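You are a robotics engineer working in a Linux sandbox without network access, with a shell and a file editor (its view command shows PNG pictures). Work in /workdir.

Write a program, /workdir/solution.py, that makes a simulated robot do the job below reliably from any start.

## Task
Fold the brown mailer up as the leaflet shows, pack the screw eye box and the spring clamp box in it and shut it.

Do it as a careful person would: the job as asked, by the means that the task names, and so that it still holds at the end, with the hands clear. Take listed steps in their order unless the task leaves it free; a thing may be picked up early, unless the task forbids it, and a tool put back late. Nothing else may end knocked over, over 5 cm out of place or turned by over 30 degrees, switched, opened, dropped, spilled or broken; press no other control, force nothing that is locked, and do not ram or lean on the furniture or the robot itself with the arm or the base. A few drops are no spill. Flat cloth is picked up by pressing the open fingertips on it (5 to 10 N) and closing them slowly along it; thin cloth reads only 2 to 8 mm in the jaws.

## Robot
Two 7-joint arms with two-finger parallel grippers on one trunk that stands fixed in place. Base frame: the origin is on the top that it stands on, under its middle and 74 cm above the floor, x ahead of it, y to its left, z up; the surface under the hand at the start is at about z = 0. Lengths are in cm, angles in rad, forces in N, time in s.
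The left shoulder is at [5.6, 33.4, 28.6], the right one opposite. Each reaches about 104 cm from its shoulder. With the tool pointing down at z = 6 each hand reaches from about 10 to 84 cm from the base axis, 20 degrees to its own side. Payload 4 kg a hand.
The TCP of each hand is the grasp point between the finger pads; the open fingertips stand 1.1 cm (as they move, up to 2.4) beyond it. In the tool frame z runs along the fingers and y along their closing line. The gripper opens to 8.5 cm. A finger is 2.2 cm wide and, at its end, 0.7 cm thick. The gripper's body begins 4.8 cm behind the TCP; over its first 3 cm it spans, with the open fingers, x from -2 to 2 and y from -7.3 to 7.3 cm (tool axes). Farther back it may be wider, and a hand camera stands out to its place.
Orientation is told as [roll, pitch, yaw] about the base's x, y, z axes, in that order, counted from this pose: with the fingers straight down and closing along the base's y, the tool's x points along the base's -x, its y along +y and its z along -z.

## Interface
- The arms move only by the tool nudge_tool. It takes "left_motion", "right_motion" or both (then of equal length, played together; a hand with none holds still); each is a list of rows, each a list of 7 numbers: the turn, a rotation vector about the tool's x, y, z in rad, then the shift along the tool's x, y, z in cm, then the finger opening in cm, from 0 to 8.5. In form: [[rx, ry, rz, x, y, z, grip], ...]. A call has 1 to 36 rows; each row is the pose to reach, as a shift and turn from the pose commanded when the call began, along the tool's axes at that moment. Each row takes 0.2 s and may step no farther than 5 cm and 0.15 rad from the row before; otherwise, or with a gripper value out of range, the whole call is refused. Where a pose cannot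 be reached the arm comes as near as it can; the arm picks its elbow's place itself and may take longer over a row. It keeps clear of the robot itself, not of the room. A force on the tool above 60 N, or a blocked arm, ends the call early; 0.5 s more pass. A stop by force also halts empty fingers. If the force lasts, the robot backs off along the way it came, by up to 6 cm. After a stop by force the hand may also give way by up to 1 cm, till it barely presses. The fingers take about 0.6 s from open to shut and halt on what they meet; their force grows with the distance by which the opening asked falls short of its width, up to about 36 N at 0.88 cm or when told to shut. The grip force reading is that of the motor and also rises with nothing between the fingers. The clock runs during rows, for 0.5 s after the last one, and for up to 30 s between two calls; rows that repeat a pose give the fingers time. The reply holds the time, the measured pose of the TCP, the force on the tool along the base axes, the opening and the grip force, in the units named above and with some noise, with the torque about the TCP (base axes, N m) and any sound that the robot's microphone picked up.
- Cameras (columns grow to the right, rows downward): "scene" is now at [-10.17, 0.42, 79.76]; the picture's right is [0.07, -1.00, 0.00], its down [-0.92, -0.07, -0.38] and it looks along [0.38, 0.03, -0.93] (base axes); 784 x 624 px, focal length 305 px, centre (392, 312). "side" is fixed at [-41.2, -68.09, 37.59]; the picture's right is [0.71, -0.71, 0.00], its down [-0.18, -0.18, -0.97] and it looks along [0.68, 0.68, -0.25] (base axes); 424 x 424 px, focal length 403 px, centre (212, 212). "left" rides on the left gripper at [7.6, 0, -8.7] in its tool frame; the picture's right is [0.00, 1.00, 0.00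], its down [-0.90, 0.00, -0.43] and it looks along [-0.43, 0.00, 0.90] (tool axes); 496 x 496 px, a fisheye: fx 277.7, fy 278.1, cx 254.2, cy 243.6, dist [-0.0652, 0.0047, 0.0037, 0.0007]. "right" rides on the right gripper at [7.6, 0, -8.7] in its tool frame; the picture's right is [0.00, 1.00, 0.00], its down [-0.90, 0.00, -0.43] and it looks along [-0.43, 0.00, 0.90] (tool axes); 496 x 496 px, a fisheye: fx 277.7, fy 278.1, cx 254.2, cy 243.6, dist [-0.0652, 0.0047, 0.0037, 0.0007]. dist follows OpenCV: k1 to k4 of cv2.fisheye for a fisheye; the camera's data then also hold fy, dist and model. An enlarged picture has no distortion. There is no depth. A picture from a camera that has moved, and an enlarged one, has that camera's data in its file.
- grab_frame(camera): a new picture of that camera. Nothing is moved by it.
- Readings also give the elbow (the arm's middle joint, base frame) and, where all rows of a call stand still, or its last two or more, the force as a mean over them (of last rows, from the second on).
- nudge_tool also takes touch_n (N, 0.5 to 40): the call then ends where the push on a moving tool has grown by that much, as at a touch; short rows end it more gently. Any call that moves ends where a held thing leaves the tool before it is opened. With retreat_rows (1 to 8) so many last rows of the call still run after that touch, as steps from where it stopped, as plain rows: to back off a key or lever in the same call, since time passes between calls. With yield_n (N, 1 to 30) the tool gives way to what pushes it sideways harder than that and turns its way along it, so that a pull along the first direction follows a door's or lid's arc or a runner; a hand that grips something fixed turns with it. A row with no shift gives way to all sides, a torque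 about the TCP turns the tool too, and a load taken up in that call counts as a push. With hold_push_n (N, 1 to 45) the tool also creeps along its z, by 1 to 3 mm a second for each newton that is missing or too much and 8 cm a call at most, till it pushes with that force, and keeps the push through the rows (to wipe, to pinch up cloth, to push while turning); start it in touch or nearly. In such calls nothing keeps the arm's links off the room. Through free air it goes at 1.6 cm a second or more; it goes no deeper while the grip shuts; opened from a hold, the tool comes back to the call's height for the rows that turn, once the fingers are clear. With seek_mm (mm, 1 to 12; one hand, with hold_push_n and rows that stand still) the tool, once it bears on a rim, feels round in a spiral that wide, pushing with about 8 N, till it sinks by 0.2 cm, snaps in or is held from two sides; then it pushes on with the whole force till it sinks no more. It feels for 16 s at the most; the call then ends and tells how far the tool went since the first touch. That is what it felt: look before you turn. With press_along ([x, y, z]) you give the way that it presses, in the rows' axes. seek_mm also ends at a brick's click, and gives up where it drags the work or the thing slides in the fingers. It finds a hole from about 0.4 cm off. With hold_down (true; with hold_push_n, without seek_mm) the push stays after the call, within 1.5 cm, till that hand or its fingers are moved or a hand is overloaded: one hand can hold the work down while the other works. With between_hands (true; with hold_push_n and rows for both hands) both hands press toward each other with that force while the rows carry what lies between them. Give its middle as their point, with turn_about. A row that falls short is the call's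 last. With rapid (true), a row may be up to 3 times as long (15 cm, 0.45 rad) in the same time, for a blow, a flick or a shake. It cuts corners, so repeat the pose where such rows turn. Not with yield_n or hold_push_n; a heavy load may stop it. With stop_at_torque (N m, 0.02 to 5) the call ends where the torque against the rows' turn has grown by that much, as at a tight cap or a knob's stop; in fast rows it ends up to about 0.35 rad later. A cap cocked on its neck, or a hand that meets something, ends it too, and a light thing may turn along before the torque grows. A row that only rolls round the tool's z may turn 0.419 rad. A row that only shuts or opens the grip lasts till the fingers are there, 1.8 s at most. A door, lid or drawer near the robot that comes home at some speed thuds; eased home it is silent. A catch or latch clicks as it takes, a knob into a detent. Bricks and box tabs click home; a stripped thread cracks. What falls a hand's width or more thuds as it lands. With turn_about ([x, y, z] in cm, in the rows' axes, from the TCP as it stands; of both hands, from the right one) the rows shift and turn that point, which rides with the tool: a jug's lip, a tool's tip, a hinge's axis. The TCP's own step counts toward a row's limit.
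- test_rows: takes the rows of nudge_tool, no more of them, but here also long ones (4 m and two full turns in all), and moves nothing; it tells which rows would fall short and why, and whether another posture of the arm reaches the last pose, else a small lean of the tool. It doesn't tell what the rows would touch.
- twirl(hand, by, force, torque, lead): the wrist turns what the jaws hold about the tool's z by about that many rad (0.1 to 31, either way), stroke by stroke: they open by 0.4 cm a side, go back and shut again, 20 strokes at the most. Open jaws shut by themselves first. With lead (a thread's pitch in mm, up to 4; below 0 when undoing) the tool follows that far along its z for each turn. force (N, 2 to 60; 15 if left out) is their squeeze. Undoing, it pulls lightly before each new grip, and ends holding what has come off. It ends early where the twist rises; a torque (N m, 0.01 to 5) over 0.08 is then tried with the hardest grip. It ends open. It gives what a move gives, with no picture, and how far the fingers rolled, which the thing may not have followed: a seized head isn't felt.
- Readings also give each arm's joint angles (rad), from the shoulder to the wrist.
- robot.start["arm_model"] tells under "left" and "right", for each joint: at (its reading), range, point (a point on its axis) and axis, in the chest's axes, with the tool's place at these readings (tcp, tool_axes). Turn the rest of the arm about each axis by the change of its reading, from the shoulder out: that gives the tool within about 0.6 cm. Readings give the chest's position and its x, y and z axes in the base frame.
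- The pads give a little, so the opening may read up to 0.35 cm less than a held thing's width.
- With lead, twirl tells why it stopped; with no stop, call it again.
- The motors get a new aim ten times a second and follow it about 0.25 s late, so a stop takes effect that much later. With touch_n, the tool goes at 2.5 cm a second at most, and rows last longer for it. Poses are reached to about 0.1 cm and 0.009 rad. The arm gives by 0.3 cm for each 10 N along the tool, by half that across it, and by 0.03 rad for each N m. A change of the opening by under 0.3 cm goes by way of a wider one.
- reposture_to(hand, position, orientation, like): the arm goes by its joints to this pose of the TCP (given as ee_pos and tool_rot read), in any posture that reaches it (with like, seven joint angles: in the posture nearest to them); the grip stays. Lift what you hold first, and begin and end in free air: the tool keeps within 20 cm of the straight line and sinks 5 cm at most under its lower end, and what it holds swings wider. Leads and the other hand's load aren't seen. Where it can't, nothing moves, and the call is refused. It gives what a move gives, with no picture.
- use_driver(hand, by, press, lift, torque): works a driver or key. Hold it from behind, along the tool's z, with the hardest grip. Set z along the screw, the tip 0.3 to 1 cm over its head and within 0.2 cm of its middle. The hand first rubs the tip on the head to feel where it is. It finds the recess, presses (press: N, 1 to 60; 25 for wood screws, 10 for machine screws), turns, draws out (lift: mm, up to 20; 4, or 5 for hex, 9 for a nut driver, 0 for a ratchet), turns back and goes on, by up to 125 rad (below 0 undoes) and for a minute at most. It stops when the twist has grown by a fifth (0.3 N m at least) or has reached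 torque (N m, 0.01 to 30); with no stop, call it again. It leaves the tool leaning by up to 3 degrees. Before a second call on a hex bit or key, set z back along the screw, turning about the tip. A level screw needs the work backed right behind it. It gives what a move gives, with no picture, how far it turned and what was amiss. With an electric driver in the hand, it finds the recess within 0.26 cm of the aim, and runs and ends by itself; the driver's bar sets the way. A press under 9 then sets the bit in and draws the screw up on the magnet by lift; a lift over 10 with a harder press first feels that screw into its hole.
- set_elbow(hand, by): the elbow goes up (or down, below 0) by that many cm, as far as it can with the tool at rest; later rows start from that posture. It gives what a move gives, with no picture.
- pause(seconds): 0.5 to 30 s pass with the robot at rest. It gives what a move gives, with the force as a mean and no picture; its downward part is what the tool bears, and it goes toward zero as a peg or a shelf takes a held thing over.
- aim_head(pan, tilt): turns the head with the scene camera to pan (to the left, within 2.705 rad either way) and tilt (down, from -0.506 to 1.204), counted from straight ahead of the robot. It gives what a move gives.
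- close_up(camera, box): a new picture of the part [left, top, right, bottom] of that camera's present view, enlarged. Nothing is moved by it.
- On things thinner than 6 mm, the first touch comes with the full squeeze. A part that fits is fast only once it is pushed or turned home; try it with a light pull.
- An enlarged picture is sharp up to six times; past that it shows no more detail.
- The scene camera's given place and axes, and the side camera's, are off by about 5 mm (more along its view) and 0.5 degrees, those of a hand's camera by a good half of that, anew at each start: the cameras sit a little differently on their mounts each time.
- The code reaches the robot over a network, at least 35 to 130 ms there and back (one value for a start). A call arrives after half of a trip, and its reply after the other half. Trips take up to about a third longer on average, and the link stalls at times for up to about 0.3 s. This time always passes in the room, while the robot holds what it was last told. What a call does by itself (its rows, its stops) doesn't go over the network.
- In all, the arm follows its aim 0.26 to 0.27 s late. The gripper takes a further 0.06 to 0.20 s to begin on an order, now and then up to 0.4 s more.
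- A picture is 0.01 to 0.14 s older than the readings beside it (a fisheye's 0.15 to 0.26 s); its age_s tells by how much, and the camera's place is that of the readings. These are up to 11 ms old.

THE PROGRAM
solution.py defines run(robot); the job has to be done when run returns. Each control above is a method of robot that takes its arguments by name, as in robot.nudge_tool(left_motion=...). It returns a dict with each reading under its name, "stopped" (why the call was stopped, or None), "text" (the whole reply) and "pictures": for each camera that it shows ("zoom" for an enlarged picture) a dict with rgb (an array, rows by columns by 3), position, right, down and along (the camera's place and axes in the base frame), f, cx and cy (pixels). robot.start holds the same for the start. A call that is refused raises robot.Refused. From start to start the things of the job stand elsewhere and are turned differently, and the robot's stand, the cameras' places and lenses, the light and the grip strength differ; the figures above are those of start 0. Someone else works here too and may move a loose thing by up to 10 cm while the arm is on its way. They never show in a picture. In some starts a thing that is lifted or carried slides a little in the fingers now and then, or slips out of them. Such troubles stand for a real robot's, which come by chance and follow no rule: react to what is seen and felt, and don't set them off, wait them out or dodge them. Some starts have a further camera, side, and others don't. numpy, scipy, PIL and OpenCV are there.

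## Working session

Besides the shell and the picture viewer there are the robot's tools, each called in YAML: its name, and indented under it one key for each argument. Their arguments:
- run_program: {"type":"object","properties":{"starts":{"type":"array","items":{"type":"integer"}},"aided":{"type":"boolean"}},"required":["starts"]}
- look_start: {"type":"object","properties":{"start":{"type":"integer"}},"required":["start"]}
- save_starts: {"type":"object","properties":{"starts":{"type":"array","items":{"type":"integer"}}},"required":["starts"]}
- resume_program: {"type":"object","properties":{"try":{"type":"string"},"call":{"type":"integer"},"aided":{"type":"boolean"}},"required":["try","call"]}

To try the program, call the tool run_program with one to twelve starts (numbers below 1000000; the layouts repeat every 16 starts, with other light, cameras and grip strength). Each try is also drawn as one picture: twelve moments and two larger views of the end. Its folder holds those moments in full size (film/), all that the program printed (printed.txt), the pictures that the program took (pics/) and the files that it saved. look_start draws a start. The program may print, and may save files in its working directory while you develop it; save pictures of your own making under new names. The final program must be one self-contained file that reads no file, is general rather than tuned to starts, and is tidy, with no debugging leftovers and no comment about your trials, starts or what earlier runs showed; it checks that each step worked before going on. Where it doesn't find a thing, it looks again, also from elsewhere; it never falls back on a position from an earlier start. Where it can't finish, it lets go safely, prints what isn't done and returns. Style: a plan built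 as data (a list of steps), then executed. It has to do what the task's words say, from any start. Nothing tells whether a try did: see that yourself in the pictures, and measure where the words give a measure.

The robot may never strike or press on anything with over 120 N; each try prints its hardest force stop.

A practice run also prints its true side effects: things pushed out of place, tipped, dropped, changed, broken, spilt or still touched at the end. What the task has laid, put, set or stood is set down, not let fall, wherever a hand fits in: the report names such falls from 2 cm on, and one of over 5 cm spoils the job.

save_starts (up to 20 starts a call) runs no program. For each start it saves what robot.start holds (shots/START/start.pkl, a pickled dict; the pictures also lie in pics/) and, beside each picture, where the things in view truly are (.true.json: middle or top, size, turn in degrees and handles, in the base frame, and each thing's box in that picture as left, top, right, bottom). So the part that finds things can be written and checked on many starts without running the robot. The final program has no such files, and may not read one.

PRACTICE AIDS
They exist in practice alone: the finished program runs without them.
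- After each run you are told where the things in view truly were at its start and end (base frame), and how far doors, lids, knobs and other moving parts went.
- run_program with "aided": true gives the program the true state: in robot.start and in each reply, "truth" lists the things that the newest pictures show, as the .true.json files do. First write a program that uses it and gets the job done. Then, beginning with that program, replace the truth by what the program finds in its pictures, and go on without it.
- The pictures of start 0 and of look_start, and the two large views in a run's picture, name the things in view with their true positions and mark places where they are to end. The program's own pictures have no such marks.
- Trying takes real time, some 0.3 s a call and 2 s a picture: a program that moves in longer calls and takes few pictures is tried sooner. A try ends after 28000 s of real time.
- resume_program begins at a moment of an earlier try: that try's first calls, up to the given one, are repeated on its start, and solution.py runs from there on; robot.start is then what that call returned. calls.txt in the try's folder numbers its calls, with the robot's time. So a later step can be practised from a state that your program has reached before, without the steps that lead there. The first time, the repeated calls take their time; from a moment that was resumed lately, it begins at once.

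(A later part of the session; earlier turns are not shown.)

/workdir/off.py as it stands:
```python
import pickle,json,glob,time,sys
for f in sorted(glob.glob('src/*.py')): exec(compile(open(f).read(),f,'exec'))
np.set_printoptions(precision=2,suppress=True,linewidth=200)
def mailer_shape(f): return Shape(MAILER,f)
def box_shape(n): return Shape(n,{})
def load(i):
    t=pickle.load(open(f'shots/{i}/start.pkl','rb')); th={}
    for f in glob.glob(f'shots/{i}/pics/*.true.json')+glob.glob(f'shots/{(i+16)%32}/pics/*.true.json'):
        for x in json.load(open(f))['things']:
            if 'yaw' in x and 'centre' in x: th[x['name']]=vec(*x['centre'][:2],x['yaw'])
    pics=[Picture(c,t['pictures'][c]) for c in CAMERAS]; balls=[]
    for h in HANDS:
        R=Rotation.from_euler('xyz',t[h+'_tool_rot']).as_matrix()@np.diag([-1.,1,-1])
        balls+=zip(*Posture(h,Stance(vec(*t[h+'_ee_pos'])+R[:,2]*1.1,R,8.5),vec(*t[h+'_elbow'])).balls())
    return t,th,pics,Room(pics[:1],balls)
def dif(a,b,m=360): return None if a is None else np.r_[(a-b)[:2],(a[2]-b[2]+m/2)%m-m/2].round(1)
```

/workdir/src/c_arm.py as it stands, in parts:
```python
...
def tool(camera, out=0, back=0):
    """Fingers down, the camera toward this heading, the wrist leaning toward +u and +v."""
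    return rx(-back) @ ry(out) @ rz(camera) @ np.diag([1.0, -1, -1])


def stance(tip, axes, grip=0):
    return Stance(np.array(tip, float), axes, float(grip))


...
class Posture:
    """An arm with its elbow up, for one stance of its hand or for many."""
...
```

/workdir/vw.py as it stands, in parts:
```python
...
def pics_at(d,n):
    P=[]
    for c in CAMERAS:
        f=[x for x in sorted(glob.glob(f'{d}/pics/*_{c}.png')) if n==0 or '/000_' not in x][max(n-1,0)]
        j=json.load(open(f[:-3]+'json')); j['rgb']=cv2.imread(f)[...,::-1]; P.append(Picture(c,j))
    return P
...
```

View /workdir/v/o.png

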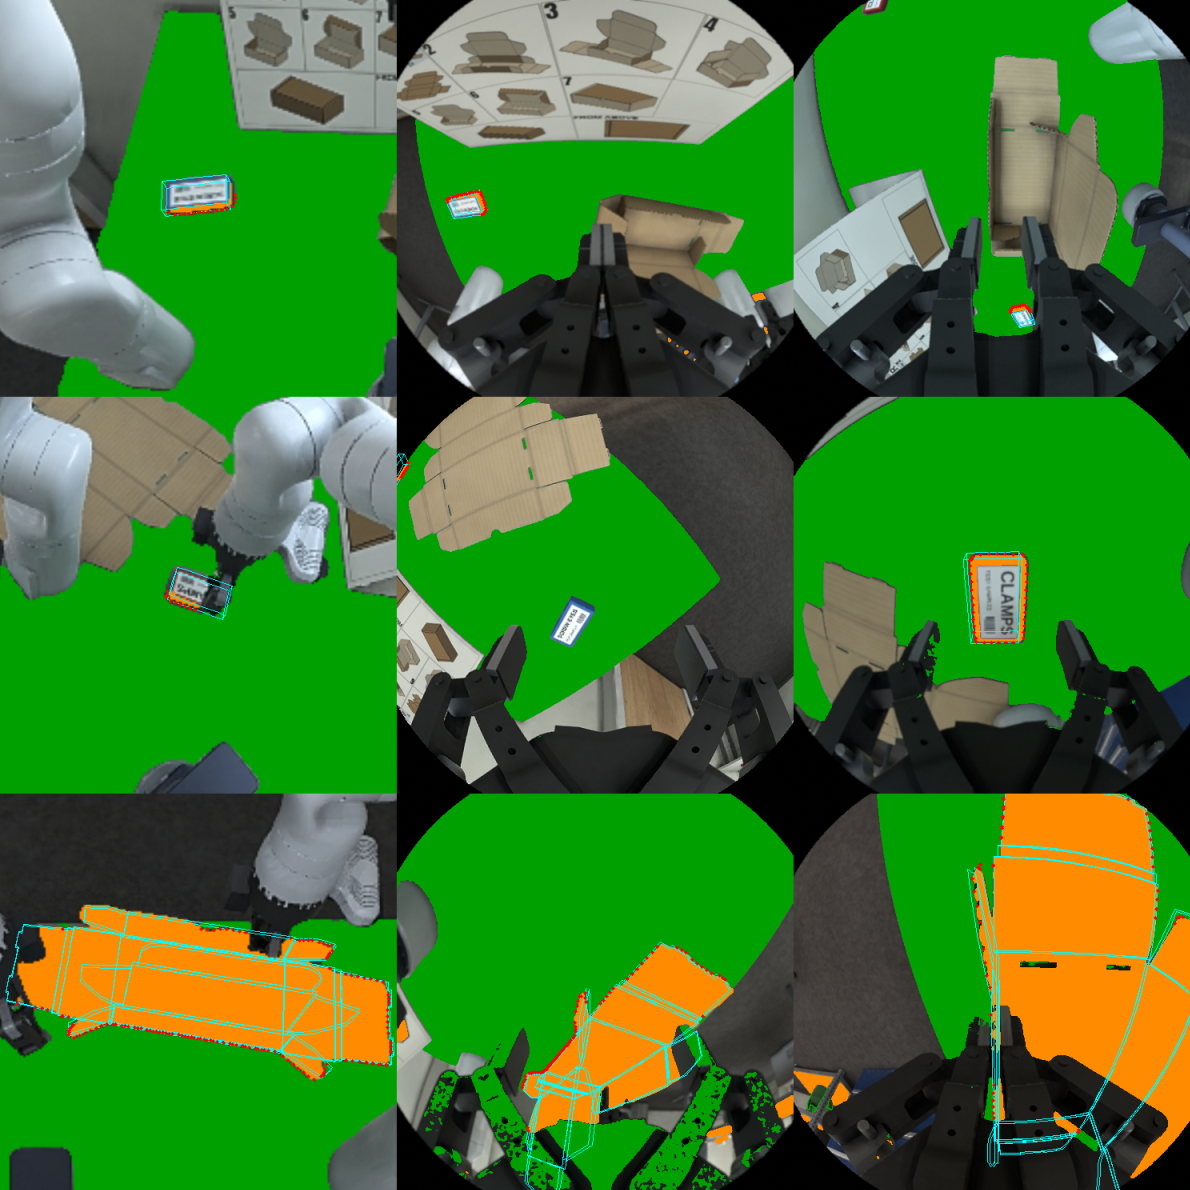

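```bash
cd /workdir && cat > /tmp/b.py <<'E'
exec(open('vw.py').read().split("if __name__")[0])
for d in sorted(glob.glob('runs/065*')):
    o=[]
    for k in (3,10):
      for p in pics_at(d,k):
        t=p.light[p.masks['table']]; m=np.median(t)
        o.append("%d:%.2f,%.2f%s"%(m,np.percentile(t,1)/m,np.percentile(t,5)/m,"" if p.camera=='scene' else "/%.2f"%(np.percentile(p.light[440:,200:300],90)/m)))
    print(d[9:],*o)
S=pickle.load(open(sorted(glob.glob('runs/065_start21/state*.pkl'))[0],'rb')); print(S['room'][1]); n,o=S['room'][1][0]
q=np.loadtxt('runs/065_start21/q.txt'); q=q[q[:,0]==0]; d=o-q[:,14:17]@n
for r,x in zip(q,d):
    if x<14.5 or r[-1]>356:
        axes = Rotation.from_euler("xyz", r[4:7]).as_matrix() @ tool(180); s = stance(r[1:4] + axes[:, 2] * 2.2, axes, 4); P=Posture('right',s)
        print(int(r[-1]),r[14:17],round(x,1),'model',round(o-P.elbow@n,1),'wrist',round(o-P.wrist@n,1),r[7:14])
E
python3 /tmp/b.py | uniq -f1 | tail -32; grep -a -A3 "^#36[0-3]" runs/065_start21/log.txt | cut -c1-150 | tail -6
```

```text
start0 114:0.48,0.64 150:0.33,0.60/0.24 176:0.24,0.67/0.25 109:0.49,0.64 155:0.41,0.68/0.30 144:0.40,0.74/0.25
start11 97:0.73,0.82 151:0.50,0.74/0.34 157:0.61,0.73/0.37 87:0.74,0.82 156:0.34,0.60/0.25 157:0.35,0.62/0.26
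start12 119:0.47,0.64 154:0.33,0.66/0.27 134:0.48,0.74/0.36 113:0.48,0.62 136:0.44,0.60/0.30 105:0.47,0.65/0.30
#362 t624 move  L[ 3.6  1.5 11.4] F[1 0 0] g0.0  L=41 RLW=87 TF=7 
   ! 363 the right upper arm leant on something, up to 23 N
   ! 363 stopped in row 9 (right hand): the arm was blocked; the commanded pose is now the measured one
TROUBLE 363 tuck in the wings move an arm stopped short (stopped in row 9 (right hand): the arm was blocked; the commanded pose is now the measured on
#363 t627 move  R[-12.6  -3.6  12.1] F[-1  0  0] g1.3  LLW=86 L=38 TF=16 
END 363 626.6 49 BW=91 FW=90 LBE=90 LFE=90 LIW=98 LLW=86 LOW=90 LWT=81 L=38 RBE=90 RFE=90 RIW=97 RLW=86 ROW=90 RWT=82 TF=16Traceback (most recent call last):
  File "/tmp/b.py", line 5, in <module>
    for p in pics_at(d,k):
             ~~~~~~~^^^^^
  File "<string>", line 6, in pics_at
IndexError: list index out of range
```

```bash
cd /workdir && ls && wc -l src/*.py && cat mk
```

```text
__pycache__
close050.py
dev.py
dr
dry.py
e1.py
ed.py
geo.py
gg.py
last
lg
lib.py
ln
mk
off.py
old
pics
qq.py
rect0.py
runs
shots
sm
solution.py
src
st.py
start0
t1.py
t2.py
t3.py
t4.py
t5.py
t6.py
tops.py
v
vw.py
  181 src/a_base.py
  274 src/b_vision.py
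   91 src/c_arm.py
  387 src/d_stages.py
  242 src/e_planner.py
  184 src/f_motion.py
  302 src/g_job.py
 1661 total
#!/bin/bash
# ./mk final | ./mk [LAST_RANK] [MAX_TROUBLES] [stateN.pkl to resume from]
if [ "$1" = final ]; then cat src/*.py > solution.py; else (cat src/*.py; echo "LAST_RANK=${1:-10}; MAX_TROUBLES=${2:-1}; STATE='$([ -n "$3" ] && base64 -w0 $3)'"; cat dev.py $X) > solution.py; fi
python3 -m py_compile solution.py; date +%T
```

```bash
cd /workdir && cat src/a_base.py src/b_vision.py
```

```text
"""Fold a roll-end mailer with two hands, pack two small boxes in it and shut it.

Lengths are in cm and angles in degrees. The mailer's frame has its origin under the middle of
its floor, u along the front wall, v toward the lid and z up. A pose is (x, y, yaw).
"""
import itertools
import re
from collections import namedtuple

import cv2
import numpy as np
from scipy import ndimage
from scipy.spatial import cKDTree
from scipy.spatial.transform import Rotation


class Trouble(Exception):
    """A step did not have its effect."""


# ---------------------------------------------------------------- geometry

def vec(*values):
    return np.array(values, float)


def sin(a):
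    return np.sin(np.radians(a))


def cos(a):
    return np.cos(np.radians(a))


def wrap(a):
    return (a + 180) % 360 - 180


def norm(v):
    return np.linalg.norm(v, axis=-1)


def unit(v):
    return v / np.maximum(norm(v), 1e-9)[..., None]


def dot(a, b):
    return (a * b).sum(-1)


def heading(v):
    return np.degrees(np.arctan2(v[..., 1], v[..., 0]))


def turn(rotvec):
    return Rotation.from_rotvec(rotvec, degrees=True).as_matrix()


def rx(a):
    return turn([a, 0, 0])


def ry(a):
    return turn([0, a, 0])


def rz(a):
    c, s, zero = cos(a), sin(a), np.zeros(np.shape(a))
    return np.stack([c, -s, zero, s, c, zero, zero, zero, zero + 1], -1).reshape(*np.shape(a), 3, 3)


def to_world(pose, points):
    """Points (n, 3) of a thing at one pose (3,) or at many (m, 3)."""
    pose, points = np.asarray(pose, float), np.asarray(points, float)
    moved = points @ np.swapaxes(rz(pose[..., 2]), -1, -2)
    origin = pose * [1, 1, 0]
    return moved + (origin[:, None] if pose.ndim > 1 else origin)


def to_local(pose, points):
    return (points - pose * [1, 1, 0]) @ rz(pose[2])


def along_outline(corners, pitch, trim=0.0):
    """Points on a closed outline, and the direction of the outline at each."""
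    points, directions = [], []
    for a, b in zip(corners, np.roll(corners, -1, 0)):
        length = norm(b - a)
        if length > 2 * trim:
            for s in np.linspace(trim, length - trim, int((length - 2 * trim) / pitch) + 2):
                points.append(a + unit(b - a) * s)
                directions.append(unit(b - a))
    return np.array(points), np.array(directions)


UP = vec(0, 0, 1)

# ---------------------------------------------------------------- the things

CARD = 0.3
Panel = namedtuple("Panel", "parent hinge axis outline")


def rectangle(u0, u1, v0, v1):
    return [(u0, v0), (u1, v0), (u1, v1), (u0, v1)]


def blank_panels():
    """Each panel turns on a crease of the same name. The floor tips up while the lid outweighs it."""
    panels = {
        "floor": Panel("table", (0, 5.4), (-1, 0), rectangle(-9.3, 9.3, -5.4, 5.4)),
        "front": Panel("floor", (0, -5.4), (-1, 0), rectangle(-9, 9, -10.8, -5.4)),
        "back": Panel("floor", (0, 5.4), (1, 0), rectangle(-9, 9, 5.4, 10.9)),
        "lid": Panel("back", (0, 10.9), (1, 0), rectangle(-8.2, 8.2, 10.9, 21.3)),
        "flap": Panel("lid", (0, 21.3), (1, 0), [(-7.7, 21.3), (7.7, 21.3), (7.7, 24.3), (7.1, 25.4),
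                                                 (6, 26), (-6, 26), (-7.1, 25.4), (-7.7, 24.3)]),
    }
    ear = np.array([(9, 5.7), (13.85, 5.7), (13.85, 9.1), (11.4, 10.5), (9, 10.6)])
    wing = [(8.2, 11.1), (9.5, 11.4), (10.5, 12.2), (12.7, 15.5), (12.7, 18.9), (8.2, 20.5)]
    inner = [(15.5, -5.1), (20.6, -4.8), (20.6, -3.8), (20.9, -3.8), (20.9, -1.85), (20.6, -1.85)]
    inner += [(u, -v) for u, v in inner[::-1]]
    for s in (1, -1):
        for name, parent, u, outline in (
                ("front ear", "front", 9, ear * [1, -1]), ("back ear", "back", 9, ear), ("wing", "lid", 8.2, wing),
                ("outer", "floor", 9.3, rectangle(9.3, 14.8, -5.5, 5.5)),
                ("top", ("outer", s), 14.8, rectangle(14.8, 15.5, -5.3, 5.3)), ("inner", ("top", s), 15.5, inner)):
            panels[name, s] = Panel(parent, (s * u, 0), (0, -s), np.array(outline) * [s, 1])
    return panels


PANELS = blank_panels()
CREASES = list(PANELS)
MAILER = "mailer"
BOXES = {"screw eye box": (9.2, 4.6, 2.0), "spring clamp box": (7.6, 4.2, 1.8)}


def panel_frames(folds):
    """The turn and the shift of each panel, with the creases at these angles."""
    frames = {"table": (np.eye(3), np.zeros(3))}
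    for name, own in zip(CREASES, turn([vec(*PANELS[name].axis, 0) * folds.get(name, 0) for name in CREASES])):
        rotation, shift = frames[PANELS[name].parent]
        hinge = vec(*PANELS[name].hinge, CARD / 2)
        frames[name] = rotation @ own, shift + rotation @ (hinge - own @ hinge)
    return frames


def level(outline, z):
    return np.c_[outline, np.full(len(outline), z)]


def face(panel, corners):
    """A panel's name, a coarse outline, and fine outline points with their neighbours ahead and within."""
    points, directions = along_outline(corners, 0.7, 0.5)
    inward = corners.mean(0) - points
    inward = unit(inward - directions * dot(inward, directions)[:, None])
    return panel, along_outline(corners, 1.5)[0], np.array([points, points + directions, points + inward])


def box_faces(length, width, height):
    low, high = (level(rectangle(-length / 2, length / 2, -width / 2, width / 2), z) for z in (0, height))
    return [face("table", high)] + [face("table", np.array([low[i - 1], low[i], high[i], high[i - 1]])) for i in range(4)]


FACES = {MAILER: [face(name, level(panel.outline, z)) for name, panel in PANELS.items() for z in (0, CARD)],
         **{name: box_faces(*size) for name, size in BOXES.items()}}


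class Shape:
    """The outlines of a thing in its own frame."""

    def __init__(self, name, folds):
        self.name, self.folds = name, folds
        frames = panel_frames(folds)
        parts = [[points @ frames[panel][0].T + frames[panel][1] for points in both] for panel, *both in FACES[name]]
        self.outlines = [outline for outline, _ in parts]
        self.cloud = np.vstack(self.outlines)
        self.edge, ahead, within = np.concatenate([fine for _, fine in parts], 1)
        self.tangent, self.inward = ahead - self.edge, within - self.edge

    def bent(self, folds):
        return Shape(self.name, {**self.folds, **folds})


# ---------------------------------------------------------------- seeing

CAMERAS = ("scene", "left", "right")


class Picture:
    def __init__(self, camera, data):
        self.camera, self.data = camera, data
        self.position = np.array(data["position"], float)
        self.axes = np.array([data["right"], data["down"], data["along"]], float)
        rgb = cv2.GaussianBlur(np.asarray(data["rgb"], np.float32), (0, 0), 1.0) + 6
        self.light = rgb.mean(2)
        self.tint = np.log(rgb[..., [0, 2]] / rgb[..., [1]])
        green = (self.tint.sum(2) < -0.2) & (self.tint[..., 0] < -0.05) & (self.light > 50)
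        table_tint = np.median(self.tint[green], 0) if green.sum() > 500 else (-0.2, -0.11)
        red, blue = np.moveaxis(self.tint - table_tint, 2, 0)
        self.masks = {
            "table": (abs(red + blue) < 0.12) & (abs(red - blue) < 0.27) & (red < 0.16) & (self.light > 30),
            MAILER: (red - blue > 0.3) & (red > 0.2) & (red < 0.7) & (red + blue < 0.36) & (self.light > 30),
            "screw eye box": (blue > 0.38) & (blue - red > 0.42) & (self.light > 25),
            "spring clamp box": (red > 0.62) & (red + blue > 0.62) & (self.light > 25),
        }

    def project(self, points, error=np.zeros(6)):
        """Pixels of points, for a camera that sits off by this shift and turn along its own axes."""
        data = self.data
        seen = ((points - self.position) @ self.axes.T - error[:3]) @ turn(error[3:])
        flat = seen[..., :2] / np.maximum(seen[..., 2:], 1e-3)
        if data.get("model") == "fisheye":
            angle = np.arctan(norm(flat))
            flat = unit(flat) * (angle * np.polyval([*data["dist"][::-1], 1], angle ** 2))[..., None]
        return np.clip(flat * [data["f"], data.get("fy", data["f"])] + [data["cx"], data["cy"]], -9000, 9000)

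    def on_plane(self, pixel, z):
        data = self.data
        flat = (pixel - vec(data["cx"], data["cy"])) / data["f"]
        if data.get("model") == "fisheye":
            angles = np.linspace(0, 1.5, 100)
            radii = angles * np.polyval([*data["dist"][::-1], 1], angles ** 2)
            flat = unit(flat) * np.tan(np.interp(norm(flat), radii, angles))
        ray = vec(*flat, 1) @ self.axes
        return self.position + ray * (z - self.position[2]) / min(ray[2], -1e-3)

    def scale(self, points):
        return self.data["f"] / norm(points - self.position)


def sample(image, pixels, order=0):
    return ndimage.map_coordinates(image.astype(np.float32), [pixels[..., 1], pixels[..., 0]], order=order)


def pose_grid(xs, ys, yaws):
    return np.stack(np.meshgrid(xs, ys, yaws, indexing="ij"), -1).reshape(-1, 3).astype(float)


class Gauge:
    """Finds poses in pictures, and learns from them how the cameras sit on their mounts."""

    def __init__(self):
        self.errors = np.zeros((3, 6))
        self.spread = np.diag(np.square([0.5, 0.5, 1, 0.5, 0.5, 0.5] + [0.3, 0.3, 0.5, 0.3, 0.3, 0.3] * 2))

    def error(self, picture):
        return self.errors[CAMERAS.index(picture.camera)]

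    def cover(self, pictures, colour, points):
        """For each picture, which of the points show this colour, and which the bare table."""
        pixels = [picture.project(points, self.error(picture)) for picture in pictures]
        return [np.array([sample(picture.masks[kind], px) for picture, px in zip(pictures, pixels)])
                for kind in (colour, "table")]

    def search(self, pictures, shape, around, reach, swing):
        """The pose near this one at which the shape covers most of its colour and least of the table."""
        step, turn_step = reach / 7, max(swing / 24, 5)
        for _ in range(3):
            points = (shape.edge + (0.2 + step / 2) * shape.inward)[::max(1, len(shape.edge) // 130)]
            shifts = np.arange(-reach, reach + 1e-6, step)
            poses = around + pose_grid(shifts, shifts, np.arange(-swing, swing + 1e-6, turn_step))
            own, table = self.cover(pictures, shape.name, to_world(poses, points))
            around = poses[(own - 2 * table).mean((0, 2)).argmax()]
            reach, swing, step, turn_step = 2 * step, 2 * turn_step, step / 2.5, turn_step / 2.5
        return around

    def edges(self, picture, error, shape, pose, reach):
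        """Outline points that meet the table in the picture: index, outward normal and pixel found."""
        def project(points):
            return picture.project(to_world(pose, points), error)

        pixels = project(shape.edge)
        normal = unit(project(shape.edge + 0.1 * shape.tangent) - pixels)[:, ::-1] * [1, -1]
        normal *= np.sign(dot(normal, pixels - project(shape.edge + 0.1 * shape.inward)))[:, None]
        scale = picture.scale(to_world(pose, shape.edge))[:, None]
        drawn = np.zeros(np.multiply(picture.light.shape, 3), np.uint8)
        for outline in shape.outlines:
            cv2.fillPoly(drawn, [np.round(project(outline) * 3).astype(np.int32)], 1)
        keep = (pixels > 4).all(1) & (pixels < np.subtract(picture.light.shape[::-1], 5)).all(1)
        for gap in (0.6, 0.3 * scale, 0.6 * scale, scale):
            keep &= sample(drawn, (pixels + normal * gap) * 3) == 0
        pixels, normal, scale = pixels[keep], normal[keep], scale[keep]
        blur = np.maximum(2.5, 0.25 * scale)
        count = int(4 * reach * np.median(scale / blur)) + 5 if keep.any() else 5
        rays = pixels[:, None] + (np.arange(-count, count + 1) * blur / 4)[..., None] * normal[:, None]
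        tint = np.stack([sample(picture.tint[..., i], rays, 1) for i in (0, 1)], -1)
        meets = sample(picture.masks[shape.name], rays)[:, :-8] * sample(picture.masks["table"], rays)[:, 8:]
        change = meets * norm(tint[:, 2:-6] - tint[:, 6:-2])
        weight = change ** 2 * (abs(np.arange(change.shape[1]) - change.argmax(1)[:, None]) <= 3)
        found = weight.sum(1) > 0
        seen = (weight[..., None] * rays[:, 4:-4]).sum(1)[found] / weight.sum(1)[found, None]
        return np.flatnonzero(keep)[found], (normal / scale)[found], seen

    def fit(self, pictures, shape, guess):
        """Fits the outline. Gives the pose and the bent shape, or None where the pictures do not bear them out."""
        creases = CREASES if shape.name == MAILER and shape.folds else []
        angles = [shape.folds.get(crease, 0) for crease in creases]
        prior = np.r_[self.errors.ravel(), guess, angles]
        trust = np.diag(np.r_[np.zeros(18), 1, 1, 0.1, np.where(np.isin(angles, (0, 90)), 0.3, 0.015)])
        trust[:18, :18] = np.linalg.inv(self.spread)
        slots = [slice(6 * CAMERAS.index(p.camera), 6 * CAMERAS.index(p.camera) + 6) for p in pictures]
        state = prior.copy()
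        for reach in (2.2, 1.6, 1.0, 0.6, 0.5)[not creases:]:
            found = [self.edges(p, state[slot], shape, state[18:21], reach) for p, slot in zip(pictures, slots)]
            swings = np.reshape([shape.bent({crease: angle + 1}).edge - shape.edge for crease, angle in zip(creases, angles)],
                                (-1, *shape.edge.shape))

            def misses(x):
                points = to_world(x[18:21], shape.edge + np.tensordot(x[21:] - angles, swings, 1))
                return np.concatenate([dot(p.project(points[index], x[slot]) - seen, normal)
                                       for p, slot, (index, normal, seen) in zip(pictures, slots, found)])

            slopes = (np.array([misses(state + 0.01 * e) for e in np.eye(len(state))]) - misses(state)).T / 0.01
            for _ in range(4):
                miss = misses(state)
                weighted = slopes.T * 25 / (1 + (miss / (0.25 * reach)) ** 2) ** 2
                total = trust + weighted @ slopes
                state = state - np.linalg.solve(total, trust @ (state - prior) + weighted @ miss)
            angles = state[21:]
            shape = shape.bent(dict(zip(creases, angles)))
        inside = to_world(state[18:21], shape.edge + 0.5 * shape.inward)
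        bare = max(sample(p.masks["table"], p.project(inside, state[slot])).mean() for p, slot in zip(pictures, slots))
        self.quality = (abs(miss) < 0.15).sum(), len(miss), bare
        if (abs(miss) < 0.15).sum() < max(14, 0.55 * len(miss)) or bare > 0.1:
            return None
        if shape.name == MAILER:
            self.errors = state[:18].reshape(3, 6)
            self.spread = np.linalg.inv(total)[:18, :18] + np.eye(18) * 0.01 ** 2
        return state[18:21], shape

    def swing(self, pictures, shape, pose, creases):
        """Turns these creases, one by one, to where the shape covers clearly more card and less table."""
        def area(bent):
            total = 0
            for picture, gain in zip(pictures, gains):
                drawn = np.zeros(gain.shape, np.uint8)
                for outline in bent.outlines[::2]:
                    cv2.fillPoly(drawn, [np.rint(picture.project(to_world(pose, outline), self.error(picture))).astype(np.int32)], 1)
                total += gain[drawn > 0].sum() / picture.scale(pose * [1, 1, 0]) ** 2
            return total

        gains = [picture.masks[MAILER] - 2.0 * picture.masks["table"] for picture in pictures]
        for crease in creases:
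            options = [(shape.bent({crease: shape.folds.get(crease, 0) + by}), by) for by in range(-96, 97, 12)]
            shape = max(options, key=lambda option: area(option[0]) - 0.1 * abs(option[1]) - 4 * bool(option[1]))[0]
        return shape

    def find(self, pictures, shape, room, area):
        """Looks for the shape wherever a patch of its colour, of about this area in cm2, lies on the table."""
        patches = []
        for picture in pictures:
            mask = cv2.morphologyEx(picture.masks[shape.name].astype(np.uint8), cv2.MORPH_CLOSE, np.ones((5, 5)))
            _, _, stats, middles = cv2.connectedComponentsWithStats(mask)
            for size, middle in zip(stats[1:, cv2.CC_STAT_AREA], middles[1:]):
                place = picture.on_plane(middle, 0.5)
                share = size / picture.scale(place) ** 2 / area
                if 0.1 < share < 4 and room.inset(place) > -2:
                    patches.append((size, *place[:2]))
        for _, x, y in sorted(patches, reverse=True)[:4]:
            guess = self.search(pictures, shape, vec(x, y, 0), 0.55 * area ** 0.5, 180)
            found = self.fit(pictures, shape, guess)
            if found:
                return found
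        return None


def to_segment(points, a, b):
    t = np.clip((points - a) @ (b - a) / dot(b - a, b - a), 0, 1)
    return norm(points - a - t[..., None] * (b - a))


# The robot's own fixed parts, as capsules: two arm bases and the camera pole with its foot.
MOUNTS = [(vec(6, y, z0), vec(6, y, z1), r) for y in (33, -33) for z0, z1, r in ((0, 20, 5.2), (26, 29, 8))] + [
    (vec(0, 0, 0), vec(0, 0, 5), 5.6), (vec(-8, 0, 9), vec(4.5, 0, 9), 3.8), (vec(0, 0, 10), vec(-17, 0, 78), 3),
    (vec(-14, -5, 80), vec(-14, 5, 80), 9)]


class Room:
    """The table, the walls by it and the leaflet stand, from the scene camera's pictures."""
    LOW, SIZE = vec(-40, -100, 0), (150, 200, 85)
    STAND_WIDTH, STAND_DEPTH, STAND_HEIGHT, STAND_SLOPE = 42, 20, 27, 64
    ELBOW_PLAY = 0.06  # The elbows stray, so a wall's margin grows with the height.

    def __init__(self, pictures, robot_balls):
        self.cells = np.moveaxis(np.indices(self.SIZE, np.float32), 0, -1) + self.LOW.astype(np.float32)
        self.ground = ground = self.cells[:, :, 0]
        self.seen, self.green = np.zeros((2, *self.SIZE[:2]), bool)
        light = np.zeros(self.SIZE[:2])
        balls = list(robot_balls) + [(p, r) for a, b, r in MOUNTS[:-1] for p in np.linspace(a, b, 14)]
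        for picture in pictures:
            pixels = picture.project(ground)
            green = sample(picture.masks["table"], pixels) > 0
            clear = sample(picture.light, pixels) > 0
            rays = unit(ground - picture.position)
            for middle, radius in balls:
                clear &= norm(np.cross(rays, middle - picture.position)) > radius + 1.5
            light[clear] = sample(picture.light, pixels)[clear]
            self.seen |= clear
            self.green |= ndimage.binary_opening(green, np.ones((3, 3)))
        labels, count = ndimage.label(ndimage.binary_dilation(self.green, iterations=8))
        self.green &= labels == 1 + np.argmax(ndimage.sum(self.green, labels, range(1, count + 1)))
        middle, size, angle = cv2.minAreaRect(ground[self.green, :2].astype(np.float32))
        self.sides = [(n, n @ vec(*middle, 0) + size[i % 2] / 2) for i, n in enumerate(rz(angle + 90 * np.arange(4))[..., 0])]
        self.walls = []
        for normal, offset in self.sides:
            beyond = ground @ normal - offset
            strip = self.seen & (beyond > 2) & (beyond < 8) & (beyond > -self.inset(ground) - 0.01)
            if strip.sum() > 30 and np.median(light[strip]) > 0.75 * np.median(light[self.green & self.seen]):
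                self.walls.append((normal, offset))
        self.stand = self.field = None

    def inset(self, points):
        """How far points lie inside the table's edge."""
        return np.min([offset - points @ normal for normal, offset in self.sides], 0)

    def find_stand(self, blank):
        """The stand is the large thing on the table that is not the blank; its foot is its longest border."""
        other = (self.seen & ~self.green & (self.inset(self.ground) > 1)).astype(np.uint8)
        for outline in blank:
            corners = np.round(outline - self.LOW)[:, 1::-1].astype(np.int32)
            cv2.fillPoly(other, [corners], 0)
            cv2.polylines(other, [corners], True, 0, 2)
        other = ndimage.binary_opening(other, np.ones((3, 3)))
        other &= ndimage.binary_dilation(ndimage.binary_opening(other, np.ones((8, 8))), iterations=3)
        border = self.ground[other & ndimage.binary_dilation(self.green, iterations=2)]
        if other.sum() < 150 or len(border) < 20:
            return
        best = 0
        for yaw in range(360):
            across, depth = (border @ rz(yaw))[:, :2].T
            front = np.percentile(depth, 3)
            foot = across[depth < front + 1.5]
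            if len(foot) * np.ptp(foot) > best:
                best = len(foot) * np.ptp(foot)
                half = max(np.ptp(foot) / 2, self.STAND_WIDTH - np.ptp(foot) / 2)
                self.stand = vec(*(rz(yaw) @ vec((foot.min() + foot.max()) / 2, front - 0.5, 0))[:2], yaw), half

    def map_out(self, blank):
        self.find_stand(blank)
        gaps = [to_segment(self.cells, a, b) - r for a, b, r in MOUNTS]
        gaps += [offset - 1 - self.cells @ (normal + self.ELBOW_PLAY * UP) for normal, offset in self.walls]
        if self.stand:
            u, v, z = np.moveaxis(to_local(self.stand[0], self.cells), -1, 0)
            side = abs(u) - self.stand[1]
            profile = np.max([z * cos(self.STAND_SLOPE) - v * sin(self.STAND_SLOPE), -v,
                              z - self.STAND_HEIGHT, v - self.STAND_DEPTH], 0)
            gaps.append(np.where((side > 0) & (profile > 0), np.hypot(side, profile), np.maximum(side, profile)))
        self.field = np.min(gaps, 0).astype(np.float32)
        self.flat_field = np.min([np.full(self.SIZE[:2], 50)] + [gap[..., 0] for gap in gaps[len(MOUNTS):]], 0)

    def gap(self, points, card=False):
        """The distance to the nearest obstacle. Card that lies flat slides under the robot's mounts."""
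        i, j, k = np.moveaxis(np.clip(np.rint(points - self.LOW).astype(int), 0, np.subtract(self.SIZE, 1)), -1, 0)
        return np.where(k < 2, self.flat_field[i, j], self.field[i, j, k]) if card else self.field[i, j, k]
```

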